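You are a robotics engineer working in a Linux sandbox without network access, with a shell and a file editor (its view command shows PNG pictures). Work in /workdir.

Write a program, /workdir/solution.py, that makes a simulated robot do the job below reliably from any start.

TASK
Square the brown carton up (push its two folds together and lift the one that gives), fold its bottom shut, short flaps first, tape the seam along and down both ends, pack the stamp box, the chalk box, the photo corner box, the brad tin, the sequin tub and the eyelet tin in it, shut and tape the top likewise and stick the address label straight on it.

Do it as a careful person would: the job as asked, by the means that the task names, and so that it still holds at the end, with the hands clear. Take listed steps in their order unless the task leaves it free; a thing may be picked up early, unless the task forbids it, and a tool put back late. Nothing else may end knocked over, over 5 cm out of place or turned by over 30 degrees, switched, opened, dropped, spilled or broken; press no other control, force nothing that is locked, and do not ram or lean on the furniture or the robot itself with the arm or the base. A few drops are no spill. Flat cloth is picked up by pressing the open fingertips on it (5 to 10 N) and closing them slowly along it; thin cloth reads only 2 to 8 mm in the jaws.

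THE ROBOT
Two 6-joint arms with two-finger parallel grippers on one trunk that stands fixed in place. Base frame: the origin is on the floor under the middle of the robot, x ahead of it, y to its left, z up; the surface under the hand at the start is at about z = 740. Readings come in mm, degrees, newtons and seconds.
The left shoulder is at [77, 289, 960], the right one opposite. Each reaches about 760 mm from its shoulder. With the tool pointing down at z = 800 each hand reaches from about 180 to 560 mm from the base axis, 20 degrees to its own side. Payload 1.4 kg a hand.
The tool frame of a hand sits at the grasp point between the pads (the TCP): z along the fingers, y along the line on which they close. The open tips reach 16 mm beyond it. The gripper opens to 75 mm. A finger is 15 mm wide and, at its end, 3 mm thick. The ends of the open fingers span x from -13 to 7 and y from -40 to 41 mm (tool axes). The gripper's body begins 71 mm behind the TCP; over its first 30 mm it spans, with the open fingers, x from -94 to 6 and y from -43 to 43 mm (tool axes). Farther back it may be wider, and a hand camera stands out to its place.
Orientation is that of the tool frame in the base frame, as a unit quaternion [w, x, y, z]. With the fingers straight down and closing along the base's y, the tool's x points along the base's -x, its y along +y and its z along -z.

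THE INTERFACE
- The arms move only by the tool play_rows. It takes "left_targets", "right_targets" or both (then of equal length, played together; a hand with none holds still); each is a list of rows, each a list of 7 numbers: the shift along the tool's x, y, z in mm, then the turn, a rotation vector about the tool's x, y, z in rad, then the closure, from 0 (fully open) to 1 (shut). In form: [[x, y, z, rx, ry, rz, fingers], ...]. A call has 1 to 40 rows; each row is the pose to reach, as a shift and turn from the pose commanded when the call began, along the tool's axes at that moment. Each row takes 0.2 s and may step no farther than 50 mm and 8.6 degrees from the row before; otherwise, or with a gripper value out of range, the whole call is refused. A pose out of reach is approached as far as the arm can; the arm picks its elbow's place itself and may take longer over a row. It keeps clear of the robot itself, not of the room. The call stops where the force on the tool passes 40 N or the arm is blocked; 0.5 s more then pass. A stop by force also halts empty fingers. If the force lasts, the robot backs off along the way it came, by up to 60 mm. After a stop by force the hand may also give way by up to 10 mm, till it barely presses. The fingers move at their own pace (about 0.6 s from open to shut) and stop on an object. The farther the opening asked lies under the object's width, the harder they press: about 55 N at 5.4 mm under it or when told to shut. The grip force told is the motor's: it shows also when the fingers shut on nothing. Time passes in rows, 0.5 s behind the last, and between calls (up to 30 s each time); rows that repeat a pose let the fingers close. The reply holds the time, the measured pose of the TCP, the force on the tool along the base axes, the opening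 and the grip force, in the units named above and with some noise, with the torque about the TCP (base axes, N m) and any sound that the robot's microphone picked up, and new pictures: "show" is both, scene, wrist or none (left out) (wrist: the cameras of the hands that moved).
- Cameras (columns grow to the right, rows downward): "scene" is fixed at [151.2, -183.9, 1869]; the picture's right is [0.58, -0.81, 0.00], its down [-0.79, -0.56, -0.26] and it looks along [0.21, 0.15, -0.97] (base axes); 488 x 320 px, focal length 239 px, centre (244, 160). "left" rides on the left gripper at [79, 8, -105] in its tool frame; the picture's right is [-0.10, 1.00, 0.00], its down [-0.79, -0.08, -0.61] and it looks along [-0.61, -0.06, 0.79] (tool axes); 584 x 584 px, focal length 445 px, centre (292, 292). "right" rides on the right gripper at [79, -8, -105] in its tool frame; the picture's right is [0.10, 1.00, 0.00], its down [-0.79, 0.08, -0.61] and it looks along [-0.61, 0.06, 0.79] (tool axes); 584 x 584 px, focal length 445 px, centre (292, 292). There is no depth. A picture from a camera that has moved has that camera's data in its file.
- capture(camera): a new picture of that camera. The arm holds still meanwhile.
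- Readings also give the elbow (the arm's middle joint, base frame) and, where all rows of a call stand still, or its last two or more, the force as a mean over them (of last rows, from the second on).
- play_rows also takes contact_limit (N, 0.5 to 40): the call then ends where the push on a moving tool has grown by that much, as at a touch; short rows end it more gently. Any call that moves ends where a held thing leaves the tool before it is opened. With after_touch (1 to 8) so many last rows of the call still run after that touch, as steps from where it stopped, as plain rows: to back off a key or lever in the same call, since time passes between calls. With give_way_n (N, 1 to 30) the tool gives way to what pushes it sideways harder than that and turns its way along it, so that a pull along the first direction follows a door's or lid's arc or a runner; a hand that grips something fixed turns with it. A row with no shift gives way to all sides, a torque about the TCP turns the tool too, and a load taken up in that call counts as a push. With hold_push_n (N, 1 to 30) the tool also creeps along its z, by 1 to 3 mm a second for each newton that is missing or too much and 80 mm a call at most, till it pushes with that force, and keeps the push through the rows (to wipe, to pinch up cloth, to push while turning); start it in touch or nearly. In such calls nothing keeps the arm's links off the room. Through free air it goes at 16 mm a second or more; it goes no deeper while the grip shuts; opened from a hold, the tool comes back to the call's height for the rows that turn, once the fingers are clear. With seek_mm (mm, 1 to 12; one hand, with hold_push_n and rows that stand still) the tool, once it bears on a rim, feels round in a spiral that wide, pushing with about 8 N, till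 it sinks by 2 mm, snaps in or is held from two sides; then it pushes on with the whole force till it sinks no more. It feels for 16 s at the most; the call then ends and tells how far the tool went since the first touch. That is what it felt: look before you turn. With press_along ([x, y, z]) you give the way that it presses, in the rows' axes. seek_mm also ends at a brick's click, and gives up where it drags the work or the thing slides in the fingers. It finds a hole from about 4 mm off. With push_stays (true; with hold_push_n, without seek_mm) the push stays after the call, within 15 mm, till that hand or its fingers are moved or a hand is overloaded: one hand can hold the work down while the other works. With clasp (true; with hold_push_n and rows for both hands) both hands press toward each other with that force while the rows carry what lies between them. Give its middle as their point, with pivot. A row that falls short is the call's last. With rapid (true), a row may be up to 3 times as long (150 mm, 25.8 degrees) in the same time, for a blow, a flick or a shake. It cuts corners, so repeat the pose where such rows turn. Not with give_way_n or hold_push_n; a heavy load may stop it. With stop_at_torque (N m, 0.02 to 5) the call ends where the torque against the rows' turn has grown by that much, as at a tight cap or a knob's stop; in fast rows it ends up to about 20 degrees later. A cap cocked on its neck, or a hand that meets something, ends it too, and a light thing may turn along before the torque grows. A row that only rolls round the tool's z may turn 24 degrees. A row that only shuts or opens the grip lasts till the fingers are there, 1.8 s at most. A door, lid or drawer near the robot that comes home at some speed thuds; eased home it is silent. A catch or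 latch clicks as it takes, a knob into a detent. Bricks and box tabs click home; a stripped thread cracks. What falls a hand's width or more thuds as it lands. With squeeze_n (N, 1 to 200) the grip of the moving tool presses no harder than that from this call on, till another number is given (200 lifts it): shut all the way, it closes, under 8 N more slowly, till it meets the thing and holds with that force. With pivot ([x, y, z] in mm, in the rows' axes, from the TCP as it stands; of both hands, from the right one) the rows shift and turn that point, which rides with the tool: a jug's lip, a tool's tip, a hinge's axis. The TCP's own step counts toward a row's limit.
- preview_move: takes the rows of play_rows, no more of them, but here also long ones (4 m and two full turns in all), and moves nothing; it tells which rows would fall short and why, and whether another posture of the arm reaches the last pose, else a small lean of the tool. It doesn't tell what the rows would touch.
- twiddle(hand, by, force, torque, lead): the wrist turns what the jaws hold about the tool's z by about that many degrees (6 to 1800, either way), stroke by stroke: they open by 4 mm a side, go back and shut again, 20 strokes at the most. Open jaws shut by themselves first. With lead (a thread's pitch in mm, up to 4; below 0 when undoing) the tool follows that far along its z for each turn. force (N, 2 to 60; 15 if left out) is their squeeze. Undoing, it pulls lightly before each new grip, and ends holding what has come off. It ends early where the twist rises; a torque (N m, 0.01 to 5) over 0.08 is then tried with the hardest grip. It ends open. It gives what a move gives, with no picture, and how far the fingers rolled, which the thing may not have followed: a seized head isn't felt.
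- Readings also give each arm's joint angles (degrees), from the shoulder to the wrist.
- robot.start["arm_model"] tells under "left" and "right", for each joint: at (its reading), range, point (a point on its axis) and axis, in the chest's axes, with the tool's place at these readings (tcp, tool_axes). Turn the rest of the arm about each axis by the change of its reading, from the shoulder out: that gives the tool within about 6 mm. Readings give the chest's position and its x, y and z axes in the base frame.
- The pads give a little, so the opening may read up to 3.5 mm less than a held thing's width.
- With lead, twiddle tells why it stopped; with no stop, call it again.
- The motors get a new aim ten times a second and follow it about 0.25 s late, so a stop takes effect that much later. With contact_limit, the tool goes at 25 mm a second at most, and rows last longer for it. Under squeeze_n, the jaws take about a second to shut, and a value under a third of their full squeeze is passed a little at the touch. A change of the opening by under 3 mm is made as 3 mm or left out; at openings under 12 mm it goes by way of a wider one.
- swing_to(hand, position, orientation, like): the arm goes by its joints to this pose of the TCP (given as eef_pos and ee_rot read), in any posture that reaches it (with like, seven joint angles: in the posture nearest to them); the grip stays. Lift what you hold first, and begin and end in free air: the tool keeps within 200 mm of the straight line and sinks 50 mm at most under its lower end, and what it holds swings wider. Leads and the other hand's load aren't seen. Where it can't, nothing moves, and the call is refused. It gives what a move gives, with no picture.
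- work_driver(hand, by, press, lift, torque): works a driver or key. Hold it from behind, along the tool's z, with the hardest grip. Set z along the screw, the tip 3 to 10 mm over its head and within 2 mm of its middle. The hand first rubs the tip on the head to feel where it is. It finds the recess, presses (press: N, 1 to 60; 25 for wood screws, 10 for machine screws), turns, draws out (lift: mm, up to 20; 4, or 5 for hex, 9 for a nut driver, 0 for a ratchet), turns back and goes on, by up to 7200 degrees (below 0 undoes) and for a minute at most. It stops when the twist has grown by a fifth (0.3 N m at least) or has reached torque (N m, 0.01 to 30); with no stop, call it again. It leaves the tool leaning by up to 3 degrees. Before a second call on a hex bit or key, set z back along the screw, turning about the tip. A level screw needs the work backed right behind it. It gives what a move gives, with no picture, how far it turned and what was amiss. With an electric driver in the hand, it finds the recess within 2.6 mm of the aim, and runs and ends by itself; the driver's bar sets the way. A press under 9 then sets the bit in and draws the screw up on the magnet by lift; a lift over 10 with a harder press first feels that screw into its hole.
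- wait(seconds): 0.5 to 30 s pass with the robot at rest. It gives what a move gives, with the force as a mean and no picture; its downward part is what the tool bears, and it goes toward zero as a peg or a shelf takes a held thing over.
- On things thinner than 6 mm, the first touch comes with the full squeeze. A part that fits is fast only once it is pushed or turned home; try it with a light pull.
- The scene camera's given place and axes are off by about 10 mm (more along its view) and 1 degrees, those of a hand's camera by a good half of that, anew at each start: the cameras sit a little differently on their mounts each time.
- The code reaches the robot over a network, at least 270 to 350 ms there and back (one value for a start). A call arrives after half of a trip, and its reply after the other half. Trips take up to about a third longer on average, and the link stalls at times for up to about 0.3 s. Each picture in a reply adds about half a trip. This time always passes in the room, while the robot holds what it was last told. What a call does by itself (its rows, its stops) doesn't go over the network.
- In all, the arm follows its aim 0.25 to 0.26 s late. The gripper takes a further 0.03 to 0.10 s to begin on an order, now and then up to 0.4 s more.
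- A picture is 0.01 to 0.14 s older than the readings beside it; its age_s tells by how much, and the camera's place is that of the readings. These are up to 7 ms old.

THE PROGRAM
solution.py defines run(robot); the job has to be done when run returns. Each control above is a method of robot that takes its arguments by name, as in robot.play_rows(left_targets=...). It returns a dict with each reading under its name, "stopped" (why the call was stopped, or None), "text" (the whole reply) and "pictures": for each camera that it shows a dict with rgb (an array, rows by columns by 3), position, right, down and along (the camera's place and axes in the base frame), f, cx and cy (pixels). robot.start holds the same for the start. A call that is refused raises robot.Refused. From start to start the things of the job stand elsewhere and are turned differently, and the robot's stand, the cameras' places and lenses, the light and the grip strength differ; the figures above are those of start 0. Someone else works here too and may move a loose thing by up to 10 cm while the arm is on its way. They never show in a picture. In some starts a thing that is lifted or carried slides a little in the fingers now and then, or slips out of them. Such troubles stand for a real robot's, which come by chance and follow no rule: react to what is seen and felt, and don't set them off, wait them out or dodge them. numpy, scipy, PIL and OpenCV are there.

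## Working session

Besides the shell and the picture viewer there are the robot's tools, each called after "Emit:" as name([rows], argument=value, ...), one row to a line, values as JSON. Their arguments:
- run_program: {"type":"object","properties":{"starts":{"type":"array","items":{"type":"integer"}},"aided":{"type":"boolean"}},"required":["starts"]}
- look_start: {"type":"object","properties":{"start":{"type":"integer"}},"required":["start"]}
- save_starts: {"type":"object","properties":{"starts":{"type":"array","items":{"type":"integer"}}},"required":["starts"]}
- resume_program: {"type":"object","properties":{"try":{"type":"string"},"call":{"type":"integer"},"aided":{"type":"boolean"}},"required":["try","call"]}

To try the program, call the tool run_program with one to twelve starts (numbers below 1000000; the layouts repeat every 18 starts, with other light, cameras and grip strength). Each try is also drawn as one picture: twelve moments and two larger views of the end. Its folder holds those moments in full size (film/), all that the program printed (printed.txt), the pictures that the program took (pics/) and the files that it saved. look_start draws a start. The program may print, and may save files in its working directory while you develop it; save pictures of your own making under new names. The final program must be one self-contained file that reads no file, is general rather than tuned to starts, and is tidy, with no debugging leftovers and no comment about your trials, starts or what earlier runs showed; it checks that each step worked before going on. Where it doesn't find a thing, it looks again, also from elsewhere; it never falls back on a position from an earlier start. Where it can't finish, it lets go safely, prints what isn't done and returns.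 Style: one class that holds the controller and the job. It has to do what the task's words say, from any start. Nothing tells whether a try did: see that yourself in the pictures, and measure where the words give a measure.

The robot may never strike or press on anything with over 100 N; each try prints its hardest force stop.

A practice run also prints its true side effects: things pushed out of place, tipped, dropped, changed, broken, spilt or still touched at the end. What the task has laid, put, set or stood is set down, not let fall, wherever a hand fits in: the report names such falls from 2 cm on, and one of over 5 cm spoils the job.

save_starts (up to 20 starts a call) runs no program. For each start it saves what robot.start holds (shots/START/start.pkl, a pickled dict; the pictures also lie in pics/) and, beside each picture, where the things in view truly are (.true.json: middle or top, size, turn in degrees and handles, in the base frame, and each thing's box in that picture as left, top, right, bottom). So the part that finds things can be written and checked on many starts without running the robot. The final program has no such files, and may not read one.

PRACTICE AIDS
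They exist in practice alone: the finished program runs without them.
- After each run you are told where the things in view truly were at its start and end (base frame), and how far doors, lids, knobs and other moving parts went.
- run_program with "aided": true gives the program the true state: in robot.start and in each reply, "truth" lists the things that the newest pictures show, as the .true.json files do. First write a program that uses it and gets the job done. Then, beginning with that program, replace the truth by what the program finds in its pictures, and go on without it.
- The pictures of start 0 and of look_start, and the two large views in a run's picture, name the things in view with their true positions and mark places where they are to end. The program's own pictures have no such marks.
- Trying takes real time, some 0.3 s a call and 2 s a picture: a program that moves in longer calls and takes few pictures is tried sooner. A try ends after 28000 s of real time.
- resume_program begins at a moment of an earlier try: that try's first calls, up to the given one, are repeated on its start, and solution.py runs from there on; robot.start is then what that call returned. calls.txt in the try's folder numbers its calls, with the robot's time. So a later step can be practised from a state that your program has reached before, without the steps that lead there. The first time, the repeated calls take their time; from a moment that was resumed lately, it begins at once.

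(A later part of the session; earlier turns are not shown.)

```bash
cd /workdir; cat src/f_find.py src/j_tape.py
```

```text
    # ---------------------------------------------------------- finding things

    def find_leaflet(self, views):
        face = lambda place: [corners(leaflet_block(*place))[:4]]
        place, quality = self.fit(views, face, [(self.mat[0] + 280, self.mat[1], 0)], (35, 45, 7), ["paper"], ("leaflet",))
        self.blocks["leaflet"] = leaflet_block(*place)
        return quality > 0.5

    def find_gun(self, views):
        """Finds the gun about where it was, or, given several views, by the red hub of its roll."""
        colours, ignore = ["red"], ("gun",)
        searches = [([gun_place(self.blocks["gun"])], (8, 8, 4), 60)] if "gun" in self.blocks else []
        if len(views) > 1:
            roll = vec(*self.spot(views, colours, GUN_HEIGHT + 25, 75, ignore), 0)
            searches.append(([(*(roll - turn(Z, yaw) @ ROLL)[:2], yaw) for yaw in range(0, 360, 45)], (20, 20, 10), 260))
        for starts, spread, leeway in searches:
            place, quality = self.fit(views, lambda at: placed(GUN_PARTS, *at, GUN_HEIGHT), starts, spread, colours, ignore, leeway)
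            if quality > 0.5:
                self.blocks["gun"] = gun_block(*place)
                return True
        return False

    def find_item(self, name, views):
        """Finds an item where most of its colour is seen, or about where it was."""
        colour, size = ITEMS[name][:2]
        places = [self.spot(views, [colour], TABLE + size[2] / 2, size[0], (name,))] + ([self.blocks[name].centre[:2]] if name in self.blocks else [])
        if is_round(name):
            solid, yaws, spread = drum(0, 0, size[0] / 2, 0, size[2]), [()], (12, 12)
        else:
            solid, yaws, spread = cuboid(*np.outer(size[:2], (-0.5, 0.5)), (0, size[2])), [(0,), (60,), (120,)], (12, 12, 20)
        fits = [self.fit(views, lambda at: placed([solid], *at, z=TABLE), [(*place, *yaw) for yaw in yaws], spread, [colour], (name,)) for place in places]
        place, quality = max(fits, key=lambda found: found[1])
        if quality > 0.55:
            self.blocks[name] = Block(vec(*place[:2], TABLE + size[2] / 2), turn(Z, 0 if is_round(name) else place[2]), size / 2)
        return quality > 0.55

    def find_label(self, views):
        """Finds the feeder, and on it the label, whose free end points toward the robot."""
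        ignore = ("feeder",)
        x, y = self.spot(views, ["slate"], TABLE + 45, 120, ignore)
        solid = cuboid(*np.outer(FEEDER_HALF[:2], (-1, 1)), (TABLE, LABEL_HEIGHT))
        (x, y, yaw), quality = self.fit(views, lambda at: placed([solid], *at), [(x, y, 0), (x, y, 45)], (20, 20, 15), ["slate"], ignore)
        if quality < 0.5:
            return False
        yaw = wrap(yaw, 90)
        self.blocks["feeder"] = Block(vec(x, y, TABLE + FEEDER_HALF[2]), turn(Z, yaw), FEEDER_HALF)
        sheet = cuboid(*np.outer(LABEL_HALF, (-1, 1)), (LABEL_HEIGHT,))
        start = vec(*(vec(x, y, 0) - FEEDER_BEHIND_LABEL * heading(yaw))[:2], yaw)
        place, quality = self.fit(views, lambda at: placed([sheet], *at), [start], (4, 4, 3), ["paper"], ignore, 8)
        self.label = place if quality > 0.5 else None
        self.blocks["feeder label"] = Block(vec(*place[:2], LABEL_HEIGHT), turn(Z, place[2]), vec(*LABEL_HALF, 0) + 4)
        return quality > 0.5

    def find(self, name, views):
        finders = {"leaflet": self.find_leaflet, "gun": self.find_gun, "feeder": self.find_label}
        return finders[name](views) if name in finders else self.find_item(name, views)

    def look_for(self, name):
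        """Whether a thing is found where it was last seen, or else anywhere on the table."""
        places = [vec(x, y, TABLE) for y in (-350, 400, 0) for x in (300, 550)]
        last = self.blocks[name].centre if name in self.blocks else self.drop
        if last is not None:
            places = [last] + sorted(places, key=lambda place: np.linalg.norm(place - last))
        for place in places:
            hand, views = min(HANDS, key=lambda hand: (self.busy(hand), -SIDE[hand] * place[1])), []
            bearing = np.degrees(np.arctan2(*(place - self.arm[hand].base)[1::-1]))
            for swing in (-25, 25):
                with suppress(NoWay):
                    views.append(self.look(hand, place, 330, bearing + swing, 60))
            if views and self.find(name, views):
                return True
        return False

    def search(self, name):
        if not self.look_for(name):
            raise Trouble(f"the {name} is not found")

    def find_things(self):
        views = self.survey()
        self.calibrate(views)
        for name in [name for name in ("leaflet", "feeder", "gun", *ITEMS) if not self.find(name, views)]:
            self.search(name)
        self.gun_home = gun_place(self.blocks["gun"])

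    def fit_box(self, views, guess, widely):
        """The carton that fits the views best, starting from a guess, and how well it does."""
        loose = (guess.upper != 0) & (guess.upper < 30)
        start, spread = [*guess[:3], guess.skew, *guess.upper[loose]], [12, 12, 4, 5] + [8] * loose.sum()

        def box(x):
            upper = guess.upper.copy()
            upper[loose] = x[4:]
            return guess._replace(x=x[0], y=x[1], yaw=x[2], skew=x[3], upper=upper)
        starts = [start]
        if widely:
            middle = self.spot(views, ["card"], middle_of(guess)[2], 250, ("box",))
            starts, spread = [[*middle, guess.yaw + a, *start[3:]] for a in (0, -45, 45)], 3 * np.array(spread)
        best, quality = self.fit(views, lambda x: carton_parts(box(x)), starts, spread, ["card", "tape"], ("box", *ITEMS))
        return box(best), quality

    def inspect(self, *guesses):
        """Looks at the carton from both sides, and if need be from more; it is as it was, or like one of the guesses, best the first."""
        guesses, views = guesses or (self.box,), []
        hands = [hand for hand in HANDS if not self.busy(hand)]
        for azimuth, elevation in ((50, 55), (15, 50), (85, 50)):
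            for hand in hands:
                self.face(hand, middle_of(guesses[0]), 430, -SIDE[hand] * azimuth, elevation)
            views += [self.snap(hand) for hand in hands]
            for widely in (False, True) if len(views) > 1 else ():
                fits = [self.fit_box(views, guess, widely) for guess in guesses]
                box, quality = max(fits, key=lambda found: found[1] + 0.012 * (found is fits[0]))
                if quality > 0.9:
                    return self.set_box(box)
        raise Trouble("the carton is not as it should be")

    # ---------------------------------------------------------------- the tape

    def roller_aim(self, box, along, up, pitch, push=0.0, press=0.0):
        """The left hand's aim, by where the gun's roller is along a carton's seam and over its top."""
        seam, R = heading(box.yaw), turn(Z, box.yaw) @ turn(-Y, pitch) @ turn(X, -90) @ self.held["left"].axes.T
        return Aim(top_of(box) + along * seam + up * Z - R @ self.contact["left"], R, 1.0, push * seam - press * Z)

    @staticmethod
    def holding_aim(box, along, yaw, tilt, angle, push=0.0, off=0.0):
        """The right hand's aim, by the fold of the long flap under its outer finger; once that is shut, its fingers straddle the seam."""
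        aim = flap_aim(box, 3, angle, down(box.yaw + yaw, tilt), 66, off + 2, push)
        return aim._replace(p=aim.p + turn(Z, box.yaw) @ vec(along, 16, 0), grip=0.4)

    @staticmethod
    def bracing_aim(box, out, push=0.0):
        """The right hand's aim for bracing the near end."""
        seam, R = heading(box.yaw), down(box.yaw + 45, 55)
        return Aim(tip_at(top_of(box) - (114 + out) * seam - 40 * Z, R), R, 1.0, push * seam)

    def pushing(self, hand, aim, blocks):
        """For an aim: the arm's room, its balls as it stands and as it is commanded, and the share of the push that it can give."""
        arm = self.arm[hand]
        q, reach = inverse(arm, aim.p, aim.R)
        lag = lag_limit(q) * np.sign(torques(arm, q, self.contact[hand], aim.push))
        command = self.lead(hand, q, lag, aim.push)
        balls = arm_balls(arm, q, np.vstack([hand_balls(aim.grip), self.held[hand].balls]))
        led = arm_balls(RATED[hand], command, hand_balls(aim.grip))
        room = min(2 * reach, 2 * joint_room(command), gap_to_robot(arm, balls), gap_to_robot(RATED[hand], led), gap_to_blocks(balls, blocks))
        return room, balls, led, self.give(hand, q, lag, aim.push)[0]

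    @staticmethod
    def room_beside(own, other):
        """The room of one pushing arm beside another."""
        return min(own[0], gap_between(own[1], other[1]) - 10, gap_between(own[2], other[2]) - 20)

    def plan_taping(self, starts, leeway):
        """The carton's place, within a leeway of some starts; where and how the right hand holds it; and the gun's first pitch."""
        blocks, homes = self.obstacles(("box",)), [gun_block(*self.gun_home)] if leeway and self.box.lower[1] > 45 else []
        armed = copy(self)
        armed.held, armed.contact, armed.blocks = dict(self.held), dict(self.contact), {}
        armed.hold_gun(vec(-25, 0, -9), down(180).T)

        def score(x):
            box, pitch = self.box._replace(x=x[0], y=x[1], yaw=x[2]), x[6]
            holder, bracer = (self.pushing("right", aim, blocks) for aim in (self.holding_aim(box, *x[3:6], 90, 17), self.bracing_aim(box, 24)))
            rooms = [25, holder[0], bracer[0], 50 * holder[3] - 22, self.table_room("box", plan_of(box), homes, 45)]
            near = (-145, -46, pitch), (-124, -46, pitch, 6.5), (-114, 16, pitch, 2.5), (-80, 12, pitch, 0, 7)
            far = (120, 10, -147, 0, 5), (126, -15, -147, -6), (126, -46, -147, -6), (150, -46, -122)
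            for right, steps in ((holder, near), (bracer, far)):
                rooms += [self.room_beside(armed.pushing("left", armed.roller_aim(box, *step), blocks), right) for step in steps]
            awkward = np.maximum([abs(x[4]) - 55, x[3] - 80, 15 - x[3], x[5] - 62, -88 - pitch, pitch + 70], 0).sum()
            return min(rooms) - awkward - 0.03 * (x[3] + np.linalg.norm(x[:3] - self.work_place(22)))
        spread = (leeway, 1.5 * leeway, 0.4 * leeway, 20, 12, 8, 6)
        best, room = best_climb(score, [(*start, 45, 45, 50, -80) for start in starts], spread, self.random, 18, 25)
        if room < -10:
            raise Trouble("there is no room for taping")
        return best

    def choose_taping_place(self):
        self.taping_place = self.plan_taping([self.work_place(yaw) + shift for yaw, shift in ((20, 0), (32, 40 * X), (36, 50 * Y))], 22)[:3]

    def hold_flaps(self, *hold):
        """Presses both long flaps shut, the left one ahead, and leaves the right hand on them, which also holds the carton still."""
        holder, blocks = partial(self.holding_aim, self.box, *hold), self.obstacles(("box",))

        def presser(lean, angle, push=0.0, off=0.0):
            aim = flap_aim(self.box, 1, angle, down(self.box.yaw + lean[0], lean[1], -35), 58, off, push)
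            return aim._replace(p=aim.p + lean[2] * heading(self.box.yaw))
        steps = [((47, 0, 25), (47, 0, 25)), ((49,), (49,)), ((72, 3), (60, 3)), ((92, 5), (76, 5)), ((92, 5), (90, 9)), ((90,), (90, 17)), ((80, 0, 60), (90, 17))]
        theirs = [self.pushing("right", holder(*step), blocks) for _, step in steps]
        options = [(0.2 * (abs(yaw) + abs(tilt - 25)), (yaw, tilt, along)) for yaw in range(-45, 46, 15) for tilt in range(-5, 56, 10) for along in (-90, -50, 90)]
        lean = roomiest(options, lambda lean: (self.room_beside(self.pushing("left", presser(lean, *step), blocks), right)
                                               for (step, _), right in zip(steps, theirs)))[0]
        stages = [(presser(lean, *left), holder(*right)) for left, right in steps]
        self.begin(stages[0])
        self.both(stages[1], speed=50, rest=2, exact=True)
        self.both(*stages[2:5], speed=40, rest=3)
        self.both(*stages[5:], speed=60, rest=3)
        self.inspect(self.box._replace(upper=SHUT))
        _, across, up = (self.touch_point("right") - top_of(self.box)) @ turn(Z, self.box.yaw)
        if abs(across) > 13 or up > 9:
            raise Trouble("the flaps are not held down")

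    def roller(self):
        """Where the gun's roller is: along and across the seam, and over the carton's top."""
        return (self.touch_point("left") - top_of(self.box)) @ turn(Z, self.box.yaw)

    def roll(self, free, along, up, *how, helper=None):
        """Rolls the gun a step on; what the roller misses in the free directions is made up in the next step."""
        aim = self.roller_aim(self.box, along, up, *how)
        ways = {"left": [aim._replace(p=aim.p + turn(Z, self.box.yaw) @ (free * self.steering))]}
        self.move({**ways, "right": [helper]} if helper else ways, speed=35, rest=2)
        self.steering = np.clip(free * (self.steering + 0.8 * (vec(along, 0, up) - self.roller())), -25, 25)

    def follow_near_end(self, push):
        """Notes how far the roller has pushed the carton along."""
        pushed = self.roller()[0] + 126 - 0.7 * push
        if pushed > 28:
            raise Trouble("the roller has slipped off the near wall")
        x, y, _ = self.box[:3] + pushed * heading(self.box.yaw)
        self.set_box(self.box._replace(x=x, y=y))

    def start_tape(self, pitch):
        """Presses the roller on the near wall till the tape is heard to take; it does only on the seam, and the gun may droop in the fingers."""
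        gun = self.held["left"]
        for droop in (4, 13, -5, 21):
            self.contact["left"], self.steering = gun.origin + gun.axes @ (ROLLER - droop * Z), np.zeros(3)
            self.go("left", self.roller_aim(self.box, -137, -44, pitch), speed=40, rest=3, exact=True)
            self.roll(Y + Z, -131, -44, pitch)
            for up, push in ((-44, 3), (-44, 5), (-43, 6.5), (-39, 6.5)):
                self.roll(Y + Z, -124, up, pitch, push)
                if self.heard("rip"):
                    self.follow_near_end(push)
                    return push
            self.follow_near_end(push)
            self.go("left", self.roller_aim(self.box, -128, -44, pitch), self.roller_aim(self.box, -143, -44, pitch), speed=40)
        raise Trouble("the tape does not stick")

    def tape_near_end(self, pitch):
        """Sticks the tape's end on the near wall and rolls it up and over the edge; then the right hand lets the flaps go."""
        self.travel("left", *self.roller_aim(self.box, -145, -44, pitch)[:3])
        push = max(5.5, self.start_tape(pitch))
        for up in (-32, -18, -6):
            self.roll(Y, -123, up, pitch, push)
        if self.roller()[2] < -6:
            self.follow_near_end(push)
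        for along, up in ((-121, 4), (-121, 10), (-121, 16), (-118, 19), (-114, 20), (-110, 20)):
            self.roll(Y, along, up, pitch, 2.5)
            if self.roller()[0] > -113 and self.roller()[2] > 4:
                break
        self.roll(Y, -105, 12, pitch, 1, 5, helper=Aim(push=-12 * Z))
        if self.roller()[0] < -114:
            raise Trouble("the roller does not get over the edge")
        self.roll(X + Y, -80, 12, pitch, 0, 7, helper=Aim(push=-8 * Z))
        self.go("right", Aim(push=-5 * Z), *[Aim(self.aim["right"].p + up * Z, push=NO_PUSH) for up in (6, 106)], speed=60, rest=3)
        self.rest("right")

    def tape_top(self):
        """Rolls along the seam, leaning the gun ever farther so that its blade clears the far edge, till the roller drops over it."""
        silent = 0
        for along in range(-60, 81, 20):
            self.roll(X + Y, along, 12, np.interp(along, (-60, 80), (-92, -142)), 0, 7)
            silent = 0 if self.heard("rip") else silent + 1
            if silent > 1 or self.roller()[2] < -6:
                raise Trouble("the tape does not run out along the seam")
        self.travel("right", *self.bracing_aim(self.box, 22)[:3])
        for along in (94, 104, 110, 116, 121, 126, 131, 136):
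            self.roll(X + Y, along, 10, -147, 0, 4.5)
            if self.roller()[2] < 2:
                return

    def tape_far_end(self):
        """Rolls down the far wall against the right hand's brace, and tips the blade into the tape."""
        brace = partial(self.bracing_aim, self.box)
        self.steering = np.zeros(3)
        self.roll(Y, 126, -10, -147, -3, helper=brace(0, 3))
        self.roll(Y + Z, 124, -12, -147, -6.5, helper=brace(0, 6.5))
        for up in (-23, -34, -44):
            self.roll(Y + Z, 124, up, -147, -6.5)
        self.roll(Y + Z, 124, -45, -147, -3.5, helper=brace(0, 3.5))
        for pitch in range(-142, -100, 5):
            self.roll(Y + Z, 124, -45, pitch, -3.5)
            if self.heard("snap"):
                break
        self.both(*[(self.roller_aim(self.box, 124 + out, -45, pitch), brace(out)) for out in (0, 25)], speed=60)

    def is_taped(self):
        """Whether the seam, and the walls for 36 mm under its ends, are seen to be covered with tape."""
        way = np.r_[-150:-122:4, -104:105:4, 126:151:4]
        down_wall, R = np.maximum(np.abs(way) - 114, 0), turn(Z, self.box.yaw)
        points = top_of(self.box) + np.outer(np.clip(way, -114, 114), R[:, 0]) - np.outer(down_wall, Z)
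        normals = np.where(down_wall[:, None] > 0, np.outer(np.sign(way), R[:, 0]), Z)
        sights = [("right", points[0], 300, self.box.yaw + 20, 50), ("left", points[-1], 280, self.box.yaw - 125, 40)]
        views, contrast = [self.look(*sight) for sight in sights], np.full(len(way), -np.inf)
        for view in views:
            a, b, c, d = (self.redness_at(view, points + across * R[:, 1], normals) for across in (-42, -8, 8, 42))
            contrast = np.fmax(contrast, np.minimum(b, c) - np.fmin(a, d))
        return np.sum(np.isfinite(contrast) & (contrast < 4.5)) <= 2 and np.mean(contrast >= 4.5) > 0.7

    def tape_seam(self):
        """Tapes the seam in one pass. After a failed pass the gun is taken anew and the carton is put back in its place."""
        if "gun" not in self.blocks or self.box.upper[1] > 89:
            self.doubts = None
            self.set_box(self.box._replace(upper=HALF_SHUT))
            if "gun" not in self.blocks:
                self.park_gun()
            self.doubts = [self.box._replace(upper=SHUT)]
            self.inspect(self.box, *self.doubts)
            if self.box.upper[1] > 89 and self.is_taped():
                return
        self.set_box(facing(self.box, self.taping_place[2]))
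        if np.any(np.abs(self.box[:3] - self.taping_place) > (25, 25, 8)):
            self.turn_over(Y, np.zeros(3), self.taping_place, 0)
        self.set_box(self.box._replace(upper=HALF_SHUT))
        self.doubts = [self.box._replace(upper=SHUT)]
        *hold, pitch = self.plan_taping([self.box[:3]], 0)[3:]
        self.hold_flaps(*hold)
        self.doubts = None
        self.take_gun(True)
        self.tape_near_end(pitch)
        self.tape_top()
        self.tape_far_end()
        self.rest("right")
        self.lay_gun(self.parking_place())
        self.inspect()
        if not self.is_taped():
            raise Trouble("the tape has a gap")
```

```bash
cd /workdir; cat src/i_flaps.py src/y_job.py src/z_run.py
```

```text
    # --------------------------------------------------------------- the flaps

    def plan_pinch(self, sides, states):
        """How a hand can take one of some flaps by its faces and follow it through states of the carton.

        Gives the hand, a function for its aim in the state of a number, and the room that it has.
        """
        solids = [panels(state) for state in states]
        clear = {hand: self.room(hand, 0.4, ("box",), True) for hand in HANDS}
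        others = {side: [stacked([block for name, block in blocks.items() if not name.endswith(str(side))]) for blocks in solids] for side in sides}

        def aim(grasp, number, grip=1.0, back=0.0, press=0.0):
            _, side, yaw, tilt, along = grasp
            flap = solids[number][f"box upper {side}"]
            R = flap.axes @ down(yaw, tilt)
            return Aim(flap.centre + flap.axes @ vec(0, along * (flap.half[1] - 18), 15) - back * R[:, 2], R, grip, -press * Z)

        def rooms(grasp):
            for number, back in [(0, 60), (-1, 60)] + [(number, 0) for number in range(0, len(states), 2)]:
                p, R = aim(grasp, number, 1.0, back)[:2]
                yield clear[grasp[0]](p, R)
                yield 3 * gap_to_blocks(moved(hand_balls(0.4), p, R), others[grasp[1]][number])
        grasps = product(HANDS, sides, (-90, 90), (0, 15, 30, 45, 60), (-1, -0.6, -0.3, 0, 0.3, 0.6, 1))
        grasp, room = roomiest([(0.1 * abs(grasp[3] - 35) + 2.5 * abs(grasp[4]), grasp) for grasp in grasps], rooms, 40)
        return grasp[0], lambda *how: aim(grasp, *how), room

    def pinch(self, hand, aim, room):
        if room < 0:
            raise Trouble("no hand reaches the flap")
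        self.rest(OTHER[hand])
        self.contact[hand] = np.zeros(3)
        self.travel(hand, *aim(0, 0.4, 60)[:3])
        self.go(hand, aim(0, 0.4), speed=80, exact=True)
        self.grip(hand, 1.0, squeeze_n=200)
        if not 1.2 < self.width(hand) < 7:
            raise Trouble("the flap is not between the fingers")

    def unpinch(self, hand, aim):
        self.grip(hand, 0.5)
        self.go(hand, aim, speed=100)
        self.contact[hand] = FINGERTIP

    def drag(self, place):
        """Drags the standing carton by a long flap to a place; either end of its seam may come to point that way."""
        for _ in range(5):
            self.set_box(facing(self.box, place[2]))
            start = vec(*self.box[:3])
            if np.all(np.abs(place - start) < (12, 12, 4)):
                return
            for part in (1, 0.5):
                states = [self.box._replace(x=x, y=y, yaw=yaw) for x, y, yaw in np.linspace(start, start + part * (place - start), 9)]
                hand, aim, room = self.plan_pinch((1, 3), states)
                if room > 10:
                    break
            self.pinch(hand, aim, room)
            self.doubts = states[4::4]
            self.go(hand, *[aim(number) for number in range(1, 9)], speed=70, rest=2)
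            self.set_box(states[-1])
            self.unpinch(hand, aim(8, 0.5, 60))
            self.inspect()
        raise Trouble("the carton does not follow the fingers")

    def plan_bend(self, box, side, angle):
        return self.plan_pinch([side], [folded(box, [side], part) for part in np.linspace(box.upper[side], angle, 7)])

    def bend(self, side, angle, press):
        """Bends a flap by its faces while pressing the carton down, and tells whether it gave; a blocked flap prises the fingers open."""
        hand, aim, room = self.plan_bend(self.box, side, angle)
        self.pinch(hand, aim, room)
        before = self.box
        self.set_box(folded(before, [side], 0.4 * angle))
        self.go(hand, *[aim(number, 1.0, 0, press) for number in range(7)], speed=60, rest=3)
        gave = self.width(hand) < 12
        if gave and self.miss(hand)[2] > 8:
            self.go(hand, aim(6, 1.0, 0, 1.7 * press), rest=3)
        self.go(hand, aim(4, 1.0, 0, 0.4 * press), aim(2), speed=60)
        self.unpinch(hand, aim(2, 0.5, 60))
        if not gave:
            self.set_box(before)
        return gave

    def crease(self, sides):
        """Bends flaps half way in, one by one, and tells whether they gave; after that they fold without pushing the carton away."""
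        for _ in range(2):
            fresh = [side for side in sides if self.box.upper[side] < 8]
            if fresh:
                gave = all(self.bend(side, CREASE, 7) for side in fresh)
                self.inspect()
                if not gave:
                    return False
        return True

    def fold_short_flaps(self):
        """Bends both short flaps far into the carton and keeps them there till they have set."""
        self.set_box(facing(self.box, -60))
        if np.any(np.abs(vec(*self.box[:3]) - self.work_place(-60)) > (25, 30, 10)):
            self.drag(self.work_place(-60))
        if not self.crease([0, 2]):
            for side in (1, 3):
                self.bend(side, -25, 2)
                self.inspect()
            raise Trouble("a long flap stood in the way of a short one")

        def aim(hand, swing, angle, off=0.0, push=0.0):
            lean = np.interp(angle, (0, 90, 120, 150), (50, 45, 38, 24))
            R = turn(Z, self.box.yaw + 90 + swing) @ frame(vec(0.1, -SIDE[hand] * sin(lean), -cos(lean)), SIDE[hand] * Y)
            return flap_aim(self.box, 1 + SIDE[hand], angle, R, 58, off, push)
        swings, options = {}, [(0.7 * abs(swing), swing) for swing in range(-30, 31, 5)]
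        for hand in HANDS:
            room = self.room(hand, 1.0, ("box",), True)
            swings[hand] = roomiest(options, lambda swing: (room(*aim(hand, swing, *step)) for step in ((5, 18), (55, 60), (150,))), 50)[0]
        stage = lambda *how: [aim(hand, swings[hand], *how) for hand in HANDS]
        self.begin(stage(min(self.box.upper[::2]) - 8, 18))
        self.doubts = [folded(self.box, [0, 2], 87)]
        self.both(*[stage(angle) for angle in np.linspace(min(self.box.upper[::2]) - 8, 148, 11)], speed=80, rest=2, exact=True)
        for push in range(1, 7):
            if np.mean([self.flap_angle(hand, 1 + SIDE[hand]) for hand in HANDS]) < 142:
                self.both(stage(148, 0, push), rest=3)
        self.pause(15)
        self.both(*[stage(angle) for angle in np.linspace(148, 75, 5)], stage(55, 60), speed=80)
        self.inspect(*self.doubts, self.box)
        if min(self.box.upper[::2]) < 60:
            raise Trouble("the short flaps spring back too far")
        self.choose_taping_place()

    def flap_angle(self, hand, side):
        """How far a flap is folded if the hand's fingertips lie on it."""
        flap = panels(folded(self.box, [side], 0))[f"box upper {side}"]
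        out, _, up = (self.touch_point(hand) - flap.centre) @ flap.axes + FLAP / 2 * Z
        return np.degrees(np.arctan2(-out, up) + 4 / np.hypot(out, up))

    def fold_long_flaps(self):
        """Brings the carton to where it will be taped, and presses both long flaps shut; they stay more than half folded."""
        x, y, yaw = self.taping_place
        there = facing(self.box, yaw)._replace(x=x, y=y, yaw=yaw)
        if any(there.upper[side] < 8 and self.plan_bend(there, side, CREASE)[2] < 12 for side in (1, 3)):
            self.drag(self.work_place(10))
            self.crease([1, 3])
        self.drag(self.taping_place)
        self.crease([1, 3])

        def aim(hand, yaw, tilt, angle, push=0.0, off=0.0):
            R = down(self.box.yaw + yaw, tilt, -SIDE[hand] * np.interp(angle, (0, 90), (40, 30)))
            return flap_aim(self.box, 2 - SIDE[hand], angle, R, 68, off, push)
        leans, options = {}, [(0.5 * abs(yaw) + 0.5 * abs(tilt - 30), (yaw, tilt)) for yaw in range(-40, 41, 10) for tilt in range(10, 56, 5)]
        for hand in HANDS:
            room = self.room(hand, 1.0, ("box",), True)
            leans[hand] = roomiest(options, lambda lean: (room(*aim(hand, *lean, *step)) for step in ((5, 0, 25), (30, 0, 50), (90,))), 60)[0]
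        stages = lambda *steps: [[aim(hand, *leans[hand], *step) for hand in HANDS] for step in steps]
        angle, push = min(self.box.upper[1::2]), 4.0
        self.begin(*stages((angle - 6, 0, 25)))
        self.doubts = [folded(self.box, [1, 3], 53)]
        self.both(*stages((angle - 4,)), speed=50, rest=2, exact=True)
        while angle < 86 and push < 12:
            self.both(*stages((min(angle + 14, 92), push)), speed=40, rest=3)
            before, angle = angle, np.mean([self.flap_angle(hand, 2 - SIDE[hand]) for hand in HANDS])
            push += 1.0 * (angle < before + 7)
        self.pause(10)
        self.both(*stages((70, 3), (45,), (30, 0, 50)), speed=60)
        self.inspect(*self.doubts, self.box)
        if min(self.box.upper[1::2]) < 42:
            raise Trouble("the long flaps spring back too far")

    # ----------------------------------------------------------------- the job

    def back_off(self, hand):
        """Opens a hand's fingers a little unless they carry something, and draws it back where there is most room."""
        self.adopt(hand, self.command[hand])
        if not self.held[hand].name and self.width(hand) > 2:
            self.grip(hand, min(self.aim[hand].grip, opening(self.width(hand) + 20)), squeeze_n=200)
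        p, R, grip, _ = self.aim[hand]
        room, back = self.room(hand, grip), -R[:, 2]
        ways = (Z, back, back + Z, back * [1, 1, 0] + 1e-6, SIDE[hand] * Y, SIDE[hand] * Y + Z)
        shifts = [(0, 0 * Z)] + [(0, 50 * unit(way)) for way in ways]
        shift = roomiest(shifts, lambda shift: (room(p + part * shift, R) + 20 * (1 - part) for part in (1, 0.5)))[0]
        self.go(hand, Aim(p + shift), speed=60)

    def let_go(self):
        """Takes all pushes off and backs both hands off; a hand that the other one hems in tries again after it."""
        for hand in HANDS:
            if self.has_dropped(hand) or f"({hand} hand): the held thing left" in self.reading.get("text", ""):
                self.held[hand], self.drop = NOTHING, vec(*self.pose(hand)[0][:2], TABLE)
            if not self.held[hand].name:
                self.contact[hand] = FINGERTIP
        with suppress(Trouble):
            self.move({hand: [Aim(push=NO_PUSH)] for hand in HANDS})
        hemmed = set(HANDS)
        for hand in 2 * HANDS:
            with suppress(Trouble):
                if hand in hemmed:
                    self.back_off(hand)
                    hemmed.remove(hand)

    def attempt(self, step, *args):
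        """Does a step, and tells whether it worked; after a trouble it lets go, looks at the carton again and tries anew."""
        self.wariness = 0.0
        for tries in range(8):
            try:
                for hand in HANDS:
                    self.affirm(hand)
                if tries and self.doubts is not None:
                    self.inspect(self.box, *self.doubts)
                self.doubts = None if self.box is None or step in (self.stick_label, self.check_label, self.tidy_up) else []
                step(*args)
                return True
            except (Trouble, ValueError) as trouble:
                print(f"In {step.__name__}, {trouble}.")
                self.let_go()
        return False

    def tidy_up(self):
        """Puts down what the hands still hold, lays the tape gun back and draws both hands back."""
        for name in filter(self.carrier, ITEMS):
            self.set_aside(name)
        if self.gun_home is not None:
            if "gun" not in self.blocks:
                self.park_gun()
            if np.linalg.norm(gun_place(self.blocks["gun"]) - self.gun_home) > 30:
                self.return_gun()
        for hand in HANDS:
            self.rest(hand)

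    def steps(self):
        """The job's steps in their order, each with what it is called and its arguments."""
        closing = lambda end: [(f"folding the {end}'s short flaps", self.fold_short_flaps), (f"folding the {end}'s long flaps", self.fold_long_flaps),
                               (f"taping the {end}", self.tape_seam)]
        return [("finding the things", self.find_things), ("moving the tape gun aside", self.park_gun),
                *[(f"moving the {name} aside", self.clear_away, name) for name in ITEMS],
                ("squaring the carton up", self.square_up), ("standing it bottom up", self.stand_up), *closing("bottom"),
                ("turning it upright", self.turn_upright), ("turning it for packing", self.turn_for_packing),
                *[(f"packing the {name}", self.pack, name) for name in ITEMS], ("looking into the carton", self.check_packing), *closing("top"),
                ("sticking the label on", self.stick_label), ("getting the label straight", self.check_label)]

    def work(self):
        undone = []
        for title, *step in self.steps():
            if undone or not self.attempt(*step):
                undone.append(title)
        if not self.attempt(self.tidy_up):
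            undone.append("tidying up")
        print(f"Not done: {', '.join(undone)}." if undone else "The carton is packed, taped and labelled.")


def run(robot):
    Job(robot).work()
```

```bash
cd /workdir; cat src/k_pack.py src/d_motion.py
```

```text
    # -------------------------------------------------------------- the packing

    def turn_upright(self):
        """Tips the carton twice, from bottom up to bottom down."""
        self.set_box(facing(self.box, 0))
        while self.box.lower[1] < 45:
            self.turn_over(Y, vec(0, 0, -9.5), self.work_place(0))
            if self.box.tipped[2, 2] < -0.5:
                self.set_box(self.box._replace(tipped=STANDING, upper=OPEN, lower=SHUT))

    def turn_for_packing(self):
        self.drag(self.work_place(-60))

    def look_inside(self):
        """Notes the items that are seen in the open carton and whose place is not known."""
        for hand in HANDS:
            self.rest(OTHER[hand])
            view = self.look(hand, middle_of(self.box), 320, -SIDE[hand] * 45, 80)
            for name, item in ITEMS.items():
                points, areas = self.footprint([view], [item.colour], CARTON_FLOOR + item.size[2], ("box", *ITEMS))
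                inside = within(plan_of(self.box), points)
                if name not in self.blocks and areas[inside].sum() > 500:
                    centre = vec(*np.median(points[inside], axis=0), CARTON_FLOOR + item.size[2] / 2)
                    self.blocks[name] = Block(centre, turn(Z, self.box.yaw), item.size / 2)

    def pack(self, name):
        item = ITEMS[name]
        if name not in self.blocks and not self.carrier(name):
            self.look_inside()
        if name in self.blocks and within(plan_of(self.box), self.blocks[name].centre[:2]):
            return
        for _ in range(3):
            if not self.carrier(name) and abs(self.reach_for(name)[2] - item.tilt) > 12:
                self.set_aside(name)
        hand, tilt = self.take_item(name)
        slot = vec(self.box.x, self.box.y, CARTON_FLOOR) + turn(Z, self.box.yaw) @ vec(*item.slot, 0)
        self.set_item_down(hand, slot, self.box.yaw + item.facing, tilt)

    def check_packing(self):
        """Packs once more what is not seen in the carton but somewhere else."""
        for name in filter(self.carrier, ITEMS):
            self.pack(name)
        for name in ITEMS:
            self.blocks.pop(name, None)
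        self.look_inside()
        for name in [name for name in ITEMS if name not in self.blocks]:
            if self.look_for(name):
                self.pack(name)
        for name in ITEMS:
            self.blocks.pop(name, None)


# ---------------------------------------------------------------------- the joints

# A joint comes to rest behind its command, and yields to a load in its servo and in its gear (N mm per rad).
FRICTION_LAG = np.radians([0.28, 0.05, 1.05, 1.2, 1.0, 0.85])
DROOP = np.radians([0.0, -0.17, -0.18, 0.0, 0.0, 0.0])
BACKLASH = np.radians([0.12, 0.1, 0.04, 0.19, 0.2, 0.13])
SERVO_STIFFNESS = vec(80, 80, 80, 10, 10, 10) * 1000
GEAR_STIFFNESS = vec(570, 570, 570, 130, 130, 130) * 1000
LONGEST_LEAD = 62.0
NO_PUSH = np.zeros(3)

# What a hand is told: the TCP's place and axes, the closure, and the force that it is to exert.
Aim = namedtuple("Aim", "p R grip push", defaults=(None,) * 4)
# What a hand holds, in the tool frame: the thing's own origin and axes, its balls, its weight and where that acts.
Held = namedtuple("Held", "name width origin axes balls weight centre")
NOTHING = Held(None, 0.0, np.zeros(3), np.eye(3), NO_BALLS, 0.0, np.zeros(3))


def lag_limit(q):
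    """How far a command leads a moving joint; the shoulder's friction grows with the arm's reach."""
    lever = 5.4 * UPPER_ARM * np.sin(q[1]) + 3.7 * (FOREARM @ [np.cos(q[1] + q[2]), np.sin(q[1] + q[2])] + 20)
    return FRICTION_LAG + BACKLASH + np.radians([0, abs(lever) / 1000, 0, 0, 0, 0])


def flap_aim(box, side, angle, R, radius, off=0.0, push=0.0):
    """Shut fingertips on the outer face of a carton's upper flap that is folded by an angle."""
    flap = panels(folded(box, [side], angle))[f"box upper {side}"]
    return Aim(tip_at(flap.centre + flap.axes @ vec(4 + off, 0, radius - FLAP / 2), R), R, 1.0, -push * flap.axes[:, 0])


class Trouble(Exception):
    """A step of the job has failed."""


class NoWay(Trouble):
    """A hand cannot get to a pose, and has not moved."""


class Job:
    """The controller of both arms and the steps of the job."""

    def __init__(self, robot):
        self.robot = robot
        self.reading = dict(robot.start)
        self.random = np.random.default_rng(0)
        self.arm = dict(RATED)
        self.command = {hand: self.joints(hand) for hand in HANDS}
        self.lag = {hand: np.zeros(6) for hand in HANDS}
        self.trim = {hand: np.zeros(6) for hand in HANDS}
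        self.held = {hand: NOTHING for hand in HANDS}
        self.contact = {hand: FINGERTIP for hand in HANDS}
        self.aim = {hand: Aim(*self.pose(hand), 0.0, NO_PUSH) for hand in HANDS}
        self.blocks = {"table": Block(vec(500, 0, TABLE - 100), np.eye(3), vec(900, 1500, 100))}
        self.mount, self.blind, self.cast = {}, {}, {}
        self.doubts, self.grasps, self.wariness, self.drop = None, 0, 0.0, None
        self.mat = self.box = self.gun_home = self.label = self.taping_place = None
        self.steering = np.zeros(3)

    # ---------------------------------------------------------------- readings

    def read_pose(self, hand):
        w, x, y, z = self.reading[hand + "_ee_rot"]
        return vec(*self.reading[hand + "_eef_pos"]), Rotation.from_quat([x, y, z, w]).as_matrix()

    def joints(self, hand):
        """The motors' angles; the tool's pose tells them more finely than their own readings."""
        q = inverse(RATED[hand], *self.read_pose(hand))[0]
        told = np.array(self.reading[hand + "_joint angles"])[[0, 1, 3, 4, 5, 6]] - [0, 0, 90, 0, 90, 0]
        told = np.radians(told * ([-1, 1, 1, 1, 1, -1] if hand == "left" else [1, 1, 1, 1, -1, 1]))
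        return q if np.abs(q - told).max() < 0.004 else told

    def flex(self, hand, q):
        """How far the links sag behind the motors under their own weight and a held thing's."""
        weight, centre = self.held[hand][-2:]
        own = torques(RATED[hand], q, vec(-20, 0, -90), -8 * Z) * [0, 0, 0, 1, 1, 1] + [0, 9000 * np.sin(q[1]), 0, 0, 0, 0]
        return (own + torques(RATED[hand], q, centre, -weight * Z)) / GEAR_STIFFNESS

    def links(self, hand):
        q = self.joints(hand)
        return q + self.flex(hand, q) - BACKLASH * np.clip(self.lag[hand] / lag_limit(q), -1, 1)

    def pose(self, hand):
        """Where the tool truly is, as far as the calibration tells."""
        return forward(self.arm[hand], self.links(hand))[:2]

    def touch_point(self, hand):
        p, R = self.pose(hand)
        return p + R @ self.contact[hand]

    def miss(self, hand):
        """From where the tool's point of contact is aimed to where it is."""
        aim = self.aim[hand]
        return self.touch_point(hand) - aim.p - aim.R @ self.contact[hand]

    def width(self, hand):
        return self.reading[hand + "_width"]

    def busy(self, hand):
        return bool(self.held[hand].name or self.aim[hand].push.any())

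    def has_dropped(self, hand):
        return self.width(hand) < self.held[hand].width - 8

    def heard(self, sound):
        return any(sound in line for line in self.reading["text"].splitlines() if line.startswith("heard"))

    def note(self, reply):
        self.reading.update(reply)
        return reply

    def pause(self, seconds):
        for _ in range(int(np.ceil(seconds / 30))):
            self.note(self.robot.wait(seconds=min(seconds, 30)))

    # ------------------------------------------------------------------ motion

    def give(self, hand, q, lag, push):
        """The share of a push for which the command may lead the tool without counting as blocked, and that lead."""
        p, _, points, axes = forward(self.arm[hand], q)
        shares, shift = np.linspace(1, 0, 21), torques(self.arm[hand], q, self.contact[hand], push) / SERVO_STIFFNESS
        lengths = np.linalg.norm((lag + np.outer(shares, shift)) @ cross(axes, p - points), axis=1)
        share = shares[np.argmax(lengths < LONGEST_LEAD + 3.3 * np.linalg.norm(push))]
        return share, share * shift

    def lead(self, hand, q, lag, push):
        """The command that brings the links to q against their friction, the held load and a push."""
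        weight, centre = self.held[hand][-2:]
        bear = torques(self.arm[hand], q, centre, weight * Z) / SERVO_STIFFNESS
        return q - self.flex(hand, q) + lag + DROOP + self.trim[hand] + bear + self.give(hand, q, lag, push)[1]

    def anchor(self, hand):
        """Takes the place where a free hand has come to rest as its aim, so that the next move makes up for the miss."""
        q = self.links(hand)
        self.aim[hand] = Aim(*self.pose(hand), *self.aim[hand][2:])
        miss = self.command[hand] - self.lead(hand, q, self.lag[hand], self.aim[hand].push)
        self.trim[hand] = np.clip(self.trim[hand] + miss, -0.03, 0.03)

    def adopt(self, hand, command):
        self.command[hand] = command
        self.lag[hand] = np.clip(command - self.joints(hand), -lag_limit(command), lag_limit(command))
        self.trim[hand] = np.zeros(6)
        self.aim[hand] = Aim(*self.pose(hand), self.aim[hand].grip, NO_PUSH)

    def commands(self, hand, path):
        """The command, the lag and the aim of each row of a path, after those of the present."""
        arm, lag = self.arm[hand], self.lag[hand]
        rows, before = [(self.command[hand], lag, self.aim[hand])], inverse(arm, *self.aim[hand][:2])[0]
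        for aim in path:
            q, room = inverse(arm, aim.p, aim.R)
            if room < -2 or gap_to_robot(arm, arm_balls(arm, q, hand_balls(aim.grip))) < -19:
                raise NoWay(f"the {hand} hand cannot reach {np.round(aim.p)}")
            lag = np.clip(lag + 5 * (q - before), -lag_limit(q), lag_limit(q))
            rows.append((np.clip(self.lead(hand, q, lag, aim.push), *(JOINT_RANGE + [0.01, -0.01]).T), lag, aim))
            before = q
        return rows

    @staticmethod
    def split_long_rows(rows):
        split = {hand: own[:1] for hand, own in rows.items()}
        for i in range(1, len(next(iter(rows.values())))):
            parts = 1
            for hand, own in rows.items():
                (pa, Ra), (pb, Rb) = (forward(RATED[hand], own[k][0])[:2] for k in (i - 1, i))
                parts = max(parts, int(max(np.linalg.norm(pb - pa) / 47, angle_between(Ra, Rb) / 8.1)) + 1)
            for (hand, own), k in product(rows.items(), range(1, parts + 1)):
                split[hand].append((own[i - 1][0] + (own[i][0] - own[i - 1][0]) * k / parts, *own[i][1:]))
        return split

    def play(self, paths, **options):
        """Plays aims, one a row, leading each joint by its friction and its load."""
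        rows = self.split_long_rows({hand: self.commands(hand, path) for hand, path in paths.items()})
        for first in range(1, len(next(iter(rows.values()))), 40):
            targets = {}
            for hand, own in rows.items():
                p0, R0 = forward(RATED[hand], self.command[hand])[:2]
                poses = [(*forward(RATED[hand], command)[:2], aim.grip) for command, _, aim in own[first:first + 40]]
                targets[hand + "_targets"] = [[*(p - p0) @ R0, *rotvec(R0.T @ R), grip] for p, R, grip in poses]
            try:
                reply = self.note(self.robot.play_rows(**targets, **options))
            except self.robot.Refused as refusal:
                raise Trouble(f"a move was refused ({refusal})")
            short = re.search(r"out of reach.*?row (\d+)", reply["text"])
            stop = reply["stopped"] or short and "a pose was out of reach"
            for hand, own in rows.items():
                played = own[first - 1:first + 40]
                self.command[hand], self.lag[hand], self.aim[hand] = played[-1]
                if stop:
                    self.recover_command(hand, played[int(short[1]) - 1:][:2] if short else played)
            if stop:
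                self.wariness += 4 * bool(short)
                for hand in HANDS if "now the measured one" in reply["text"] else ():
                    self.adopt(hand, self.joints(hand))
                raise Trouble(f"a move was stopped ({stop})")
            if any(map(self.has_dropped, HANDS)):
                raise Trouble("a thing has slipped out of the fingers")

    def recover_command(self, hand, played):
        """After a stop the command lies on the rows' line, as far along as the tool got."""
        here = self.read_pose(hand)

        def distance(row):
            p, R = forward(RATED[hand], row[0])[:2]
            return np.hypot(np.linalg.norm(p - here[0]), angle_between(R, here[1]))
        line = [(a[0] + part * (b[0] - a[0]), b[2]) for a, b in zip(played, played[1:]) for part in np.linspace(0, 1, 25)]
        command, self.aim[hand] = min(line, key=distance)
        self.adopt(hand, command)

    def affirm(self, hand):
        """Tells a free hand its command outright; rows only add to it, and a stop leaves it a little in doubt."""
        p, R = forward(RATED[hand], self.command[hand])[:2]
        with suppress(self.robot.Refused):
            self.note(self.robot.swing_to(hand=hand, position=list(p), orientation=list(np.roll(Rotation.from_matrix(R).as_quat(), 1)),
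                                          like=self.reading[hand + "_joint angles"]))

    def move(self, ways, speed=150.0, rest=1, arcs=False, exact=False, **options):
        """Moves each hand through its waypoints (the fields of Aim; None keeps a value), all hands together.

        The way between two waypoints is straight, or with arcs straight in the joints' angles.
        With exact, the hands begin in free air and make up for what they have missed so far.
        """
        for hand in ways if exact else ():
            self.anchor(hand)
        now, paths = {hand: self.aim[hand] for hand in ways}, {hand: [] for hand in ways}
        for i in range(max(len(way) for way in ways.values())):
            goal, steps = {}, 1
            for hand, way in ways.items():
                a = now[hand]
                b = goal[hand] = Aim(*(old if new is None else new for old, new in zip(a, Aim(*way[min(i, len(way) - 1)]))))
                length = max(np.linalg.norm(b.p - a.p), 5 * angle_between(b.R, a.R) * min(1.0, speed / 100))
                steps = max(steps, int(np.ceil(max(length / (0.2 * speed), np.linalg.norm(b.push - a.push) / 3))))
            for hand in ways:
                a, b, arm = now[hand], goal[hand], self.arm[hand]
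                qa, qb, twist = inverse(arm, a.p, a.R)[0], inverse(arm, b.p, b.R)[0], np.degrees(rotvec(b.R @ a.R.T))
                for part in np.arange(1, steps + 1) / steps:
                    straight = a.p + part * (b.p - a.p), turn(twist, part) @ a.R
                    pose = forward(arm, qa + part * (qb - qa))[:2] if arcs and part < 1 else straight
                    paths[hand].append(Aim(*pose, b.grip, a.push + part * (b.push - a.push)))
            now = goal
        self.play({hand: path + path[-1:] * rest for hand, path in paths.items()}, **options)

    def go(self, hand, *waypoints, **options):
        self.move({hand: waypoints}, **options)

    def both(self, *stages, **options):
        """Moves the hands together through stages, each of which holds the left one's aim and the right one's."""
        self.move(dict(zip(HANDS, zip(*stages))), **options)

    def grip(self, hand, closure, **options):
        self.go(hand, Aim(grip=closure), rest=5, **options)

    # -------------------------------------------------------------- free space

    def body(self, hand):
        aim = self.aim[hand]
        tool = np.vstack([hand_balls(aim.grip), self.held[hand].balls])
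        return arm_balls(self.arm[hand], inverse(self.arm[hand], aim.p, aim.R)[0], tool)

    def obstacles(self, ignore=()):
        return stacked([block for name, block in self.blocks.items() if not name.startswith(ignore)])

    def gauge(self, hand, grip, ignore=(), alone=False):
        """A function of a hand's joint angles that gives its gaps: to things, to the robot and, unless alone, to the other arm.

        The robot itself keeps the bare arms apart by their commands; a load hangs less surely than a hand.
        """
        other, bare, blocks = OTHER[hand], len(hand_balls(grip)), self.obstacles(ignore)
        own, load = np.vstack([hand_balls(grip), self.held[hand].balls]), slice(bare, -len(ARM_RADII))
        theirs, led = self.body(other), arm_balls(RATED[other], self.command[other], hand_balls(self.aim[other].grip))

        def gaps(q):
            balls = arm_balls(self.arm[hand], q, own)
            found = [gap_to_blocks(balls, blocks), outreach(q) - 50, gap_to_robot(self.arm[hand], balls) - self.wariness]
            if not alone:
                found += [gap_between(balls, theirs) - 15, gap_between(np.delete(balls, load, 0), led) - 20 - self.wariness]
                found += [gap_between(balls[load], theirs) - 35] if self.held[hand].name == "gun" else []
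            return np.array(found)
        return gaps

    def room(self, hand, grip, ignore=(), alone=False):
        """A function of a hand's pose that tells the room around it; below 0 where it touches or is out of reach."""
        gaps = self.gauge(hand, grip, ignore, alone)

        def room(p, R, *_):
            q, reach = inverse(self.arm[hand], p, R)
            return min(*gaps(q), 3 * reach) if reach > 0 else 3 * reach - 10
        return room

    def travel(self, hand, p, R, grip=None, speed=200.0):
        """Takes a hand through free air to a pose, round whatever is in the way; its fingers open only there."""
        arm, now = self.arm[hand], self.aim[hand]
        grip = now.grip if grip is None else grip
        start, (goal, reach) = inverse(arm, now.p, now.R)[0], inverse(arm, p, R)
        if reach < 0:
            raise NoWay(f"the {hand} hand cannot reach {np.round(p)}")
        gaps = self.gauge(hand, now.grip)
        way = find_way(start, goal, gaps, self.random, 22) or find_way(start, goal, gaps, self.random, 11)
        if way is None:
            raise NoWay(f"the {hand} hand finds no way to {np.round(p)}")
        self.trim[hand] = np.zeros(6)
        waypoints = [Aim(*forward(arm, q)[:2], max(grip, now.grip), NO_PUSH) for q in way[1:]]
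        self.go(hand, *waypoints, Aim(grip=grip), speed=speed, rest=4 if grip < now.grip else 2, arcs=True)
```

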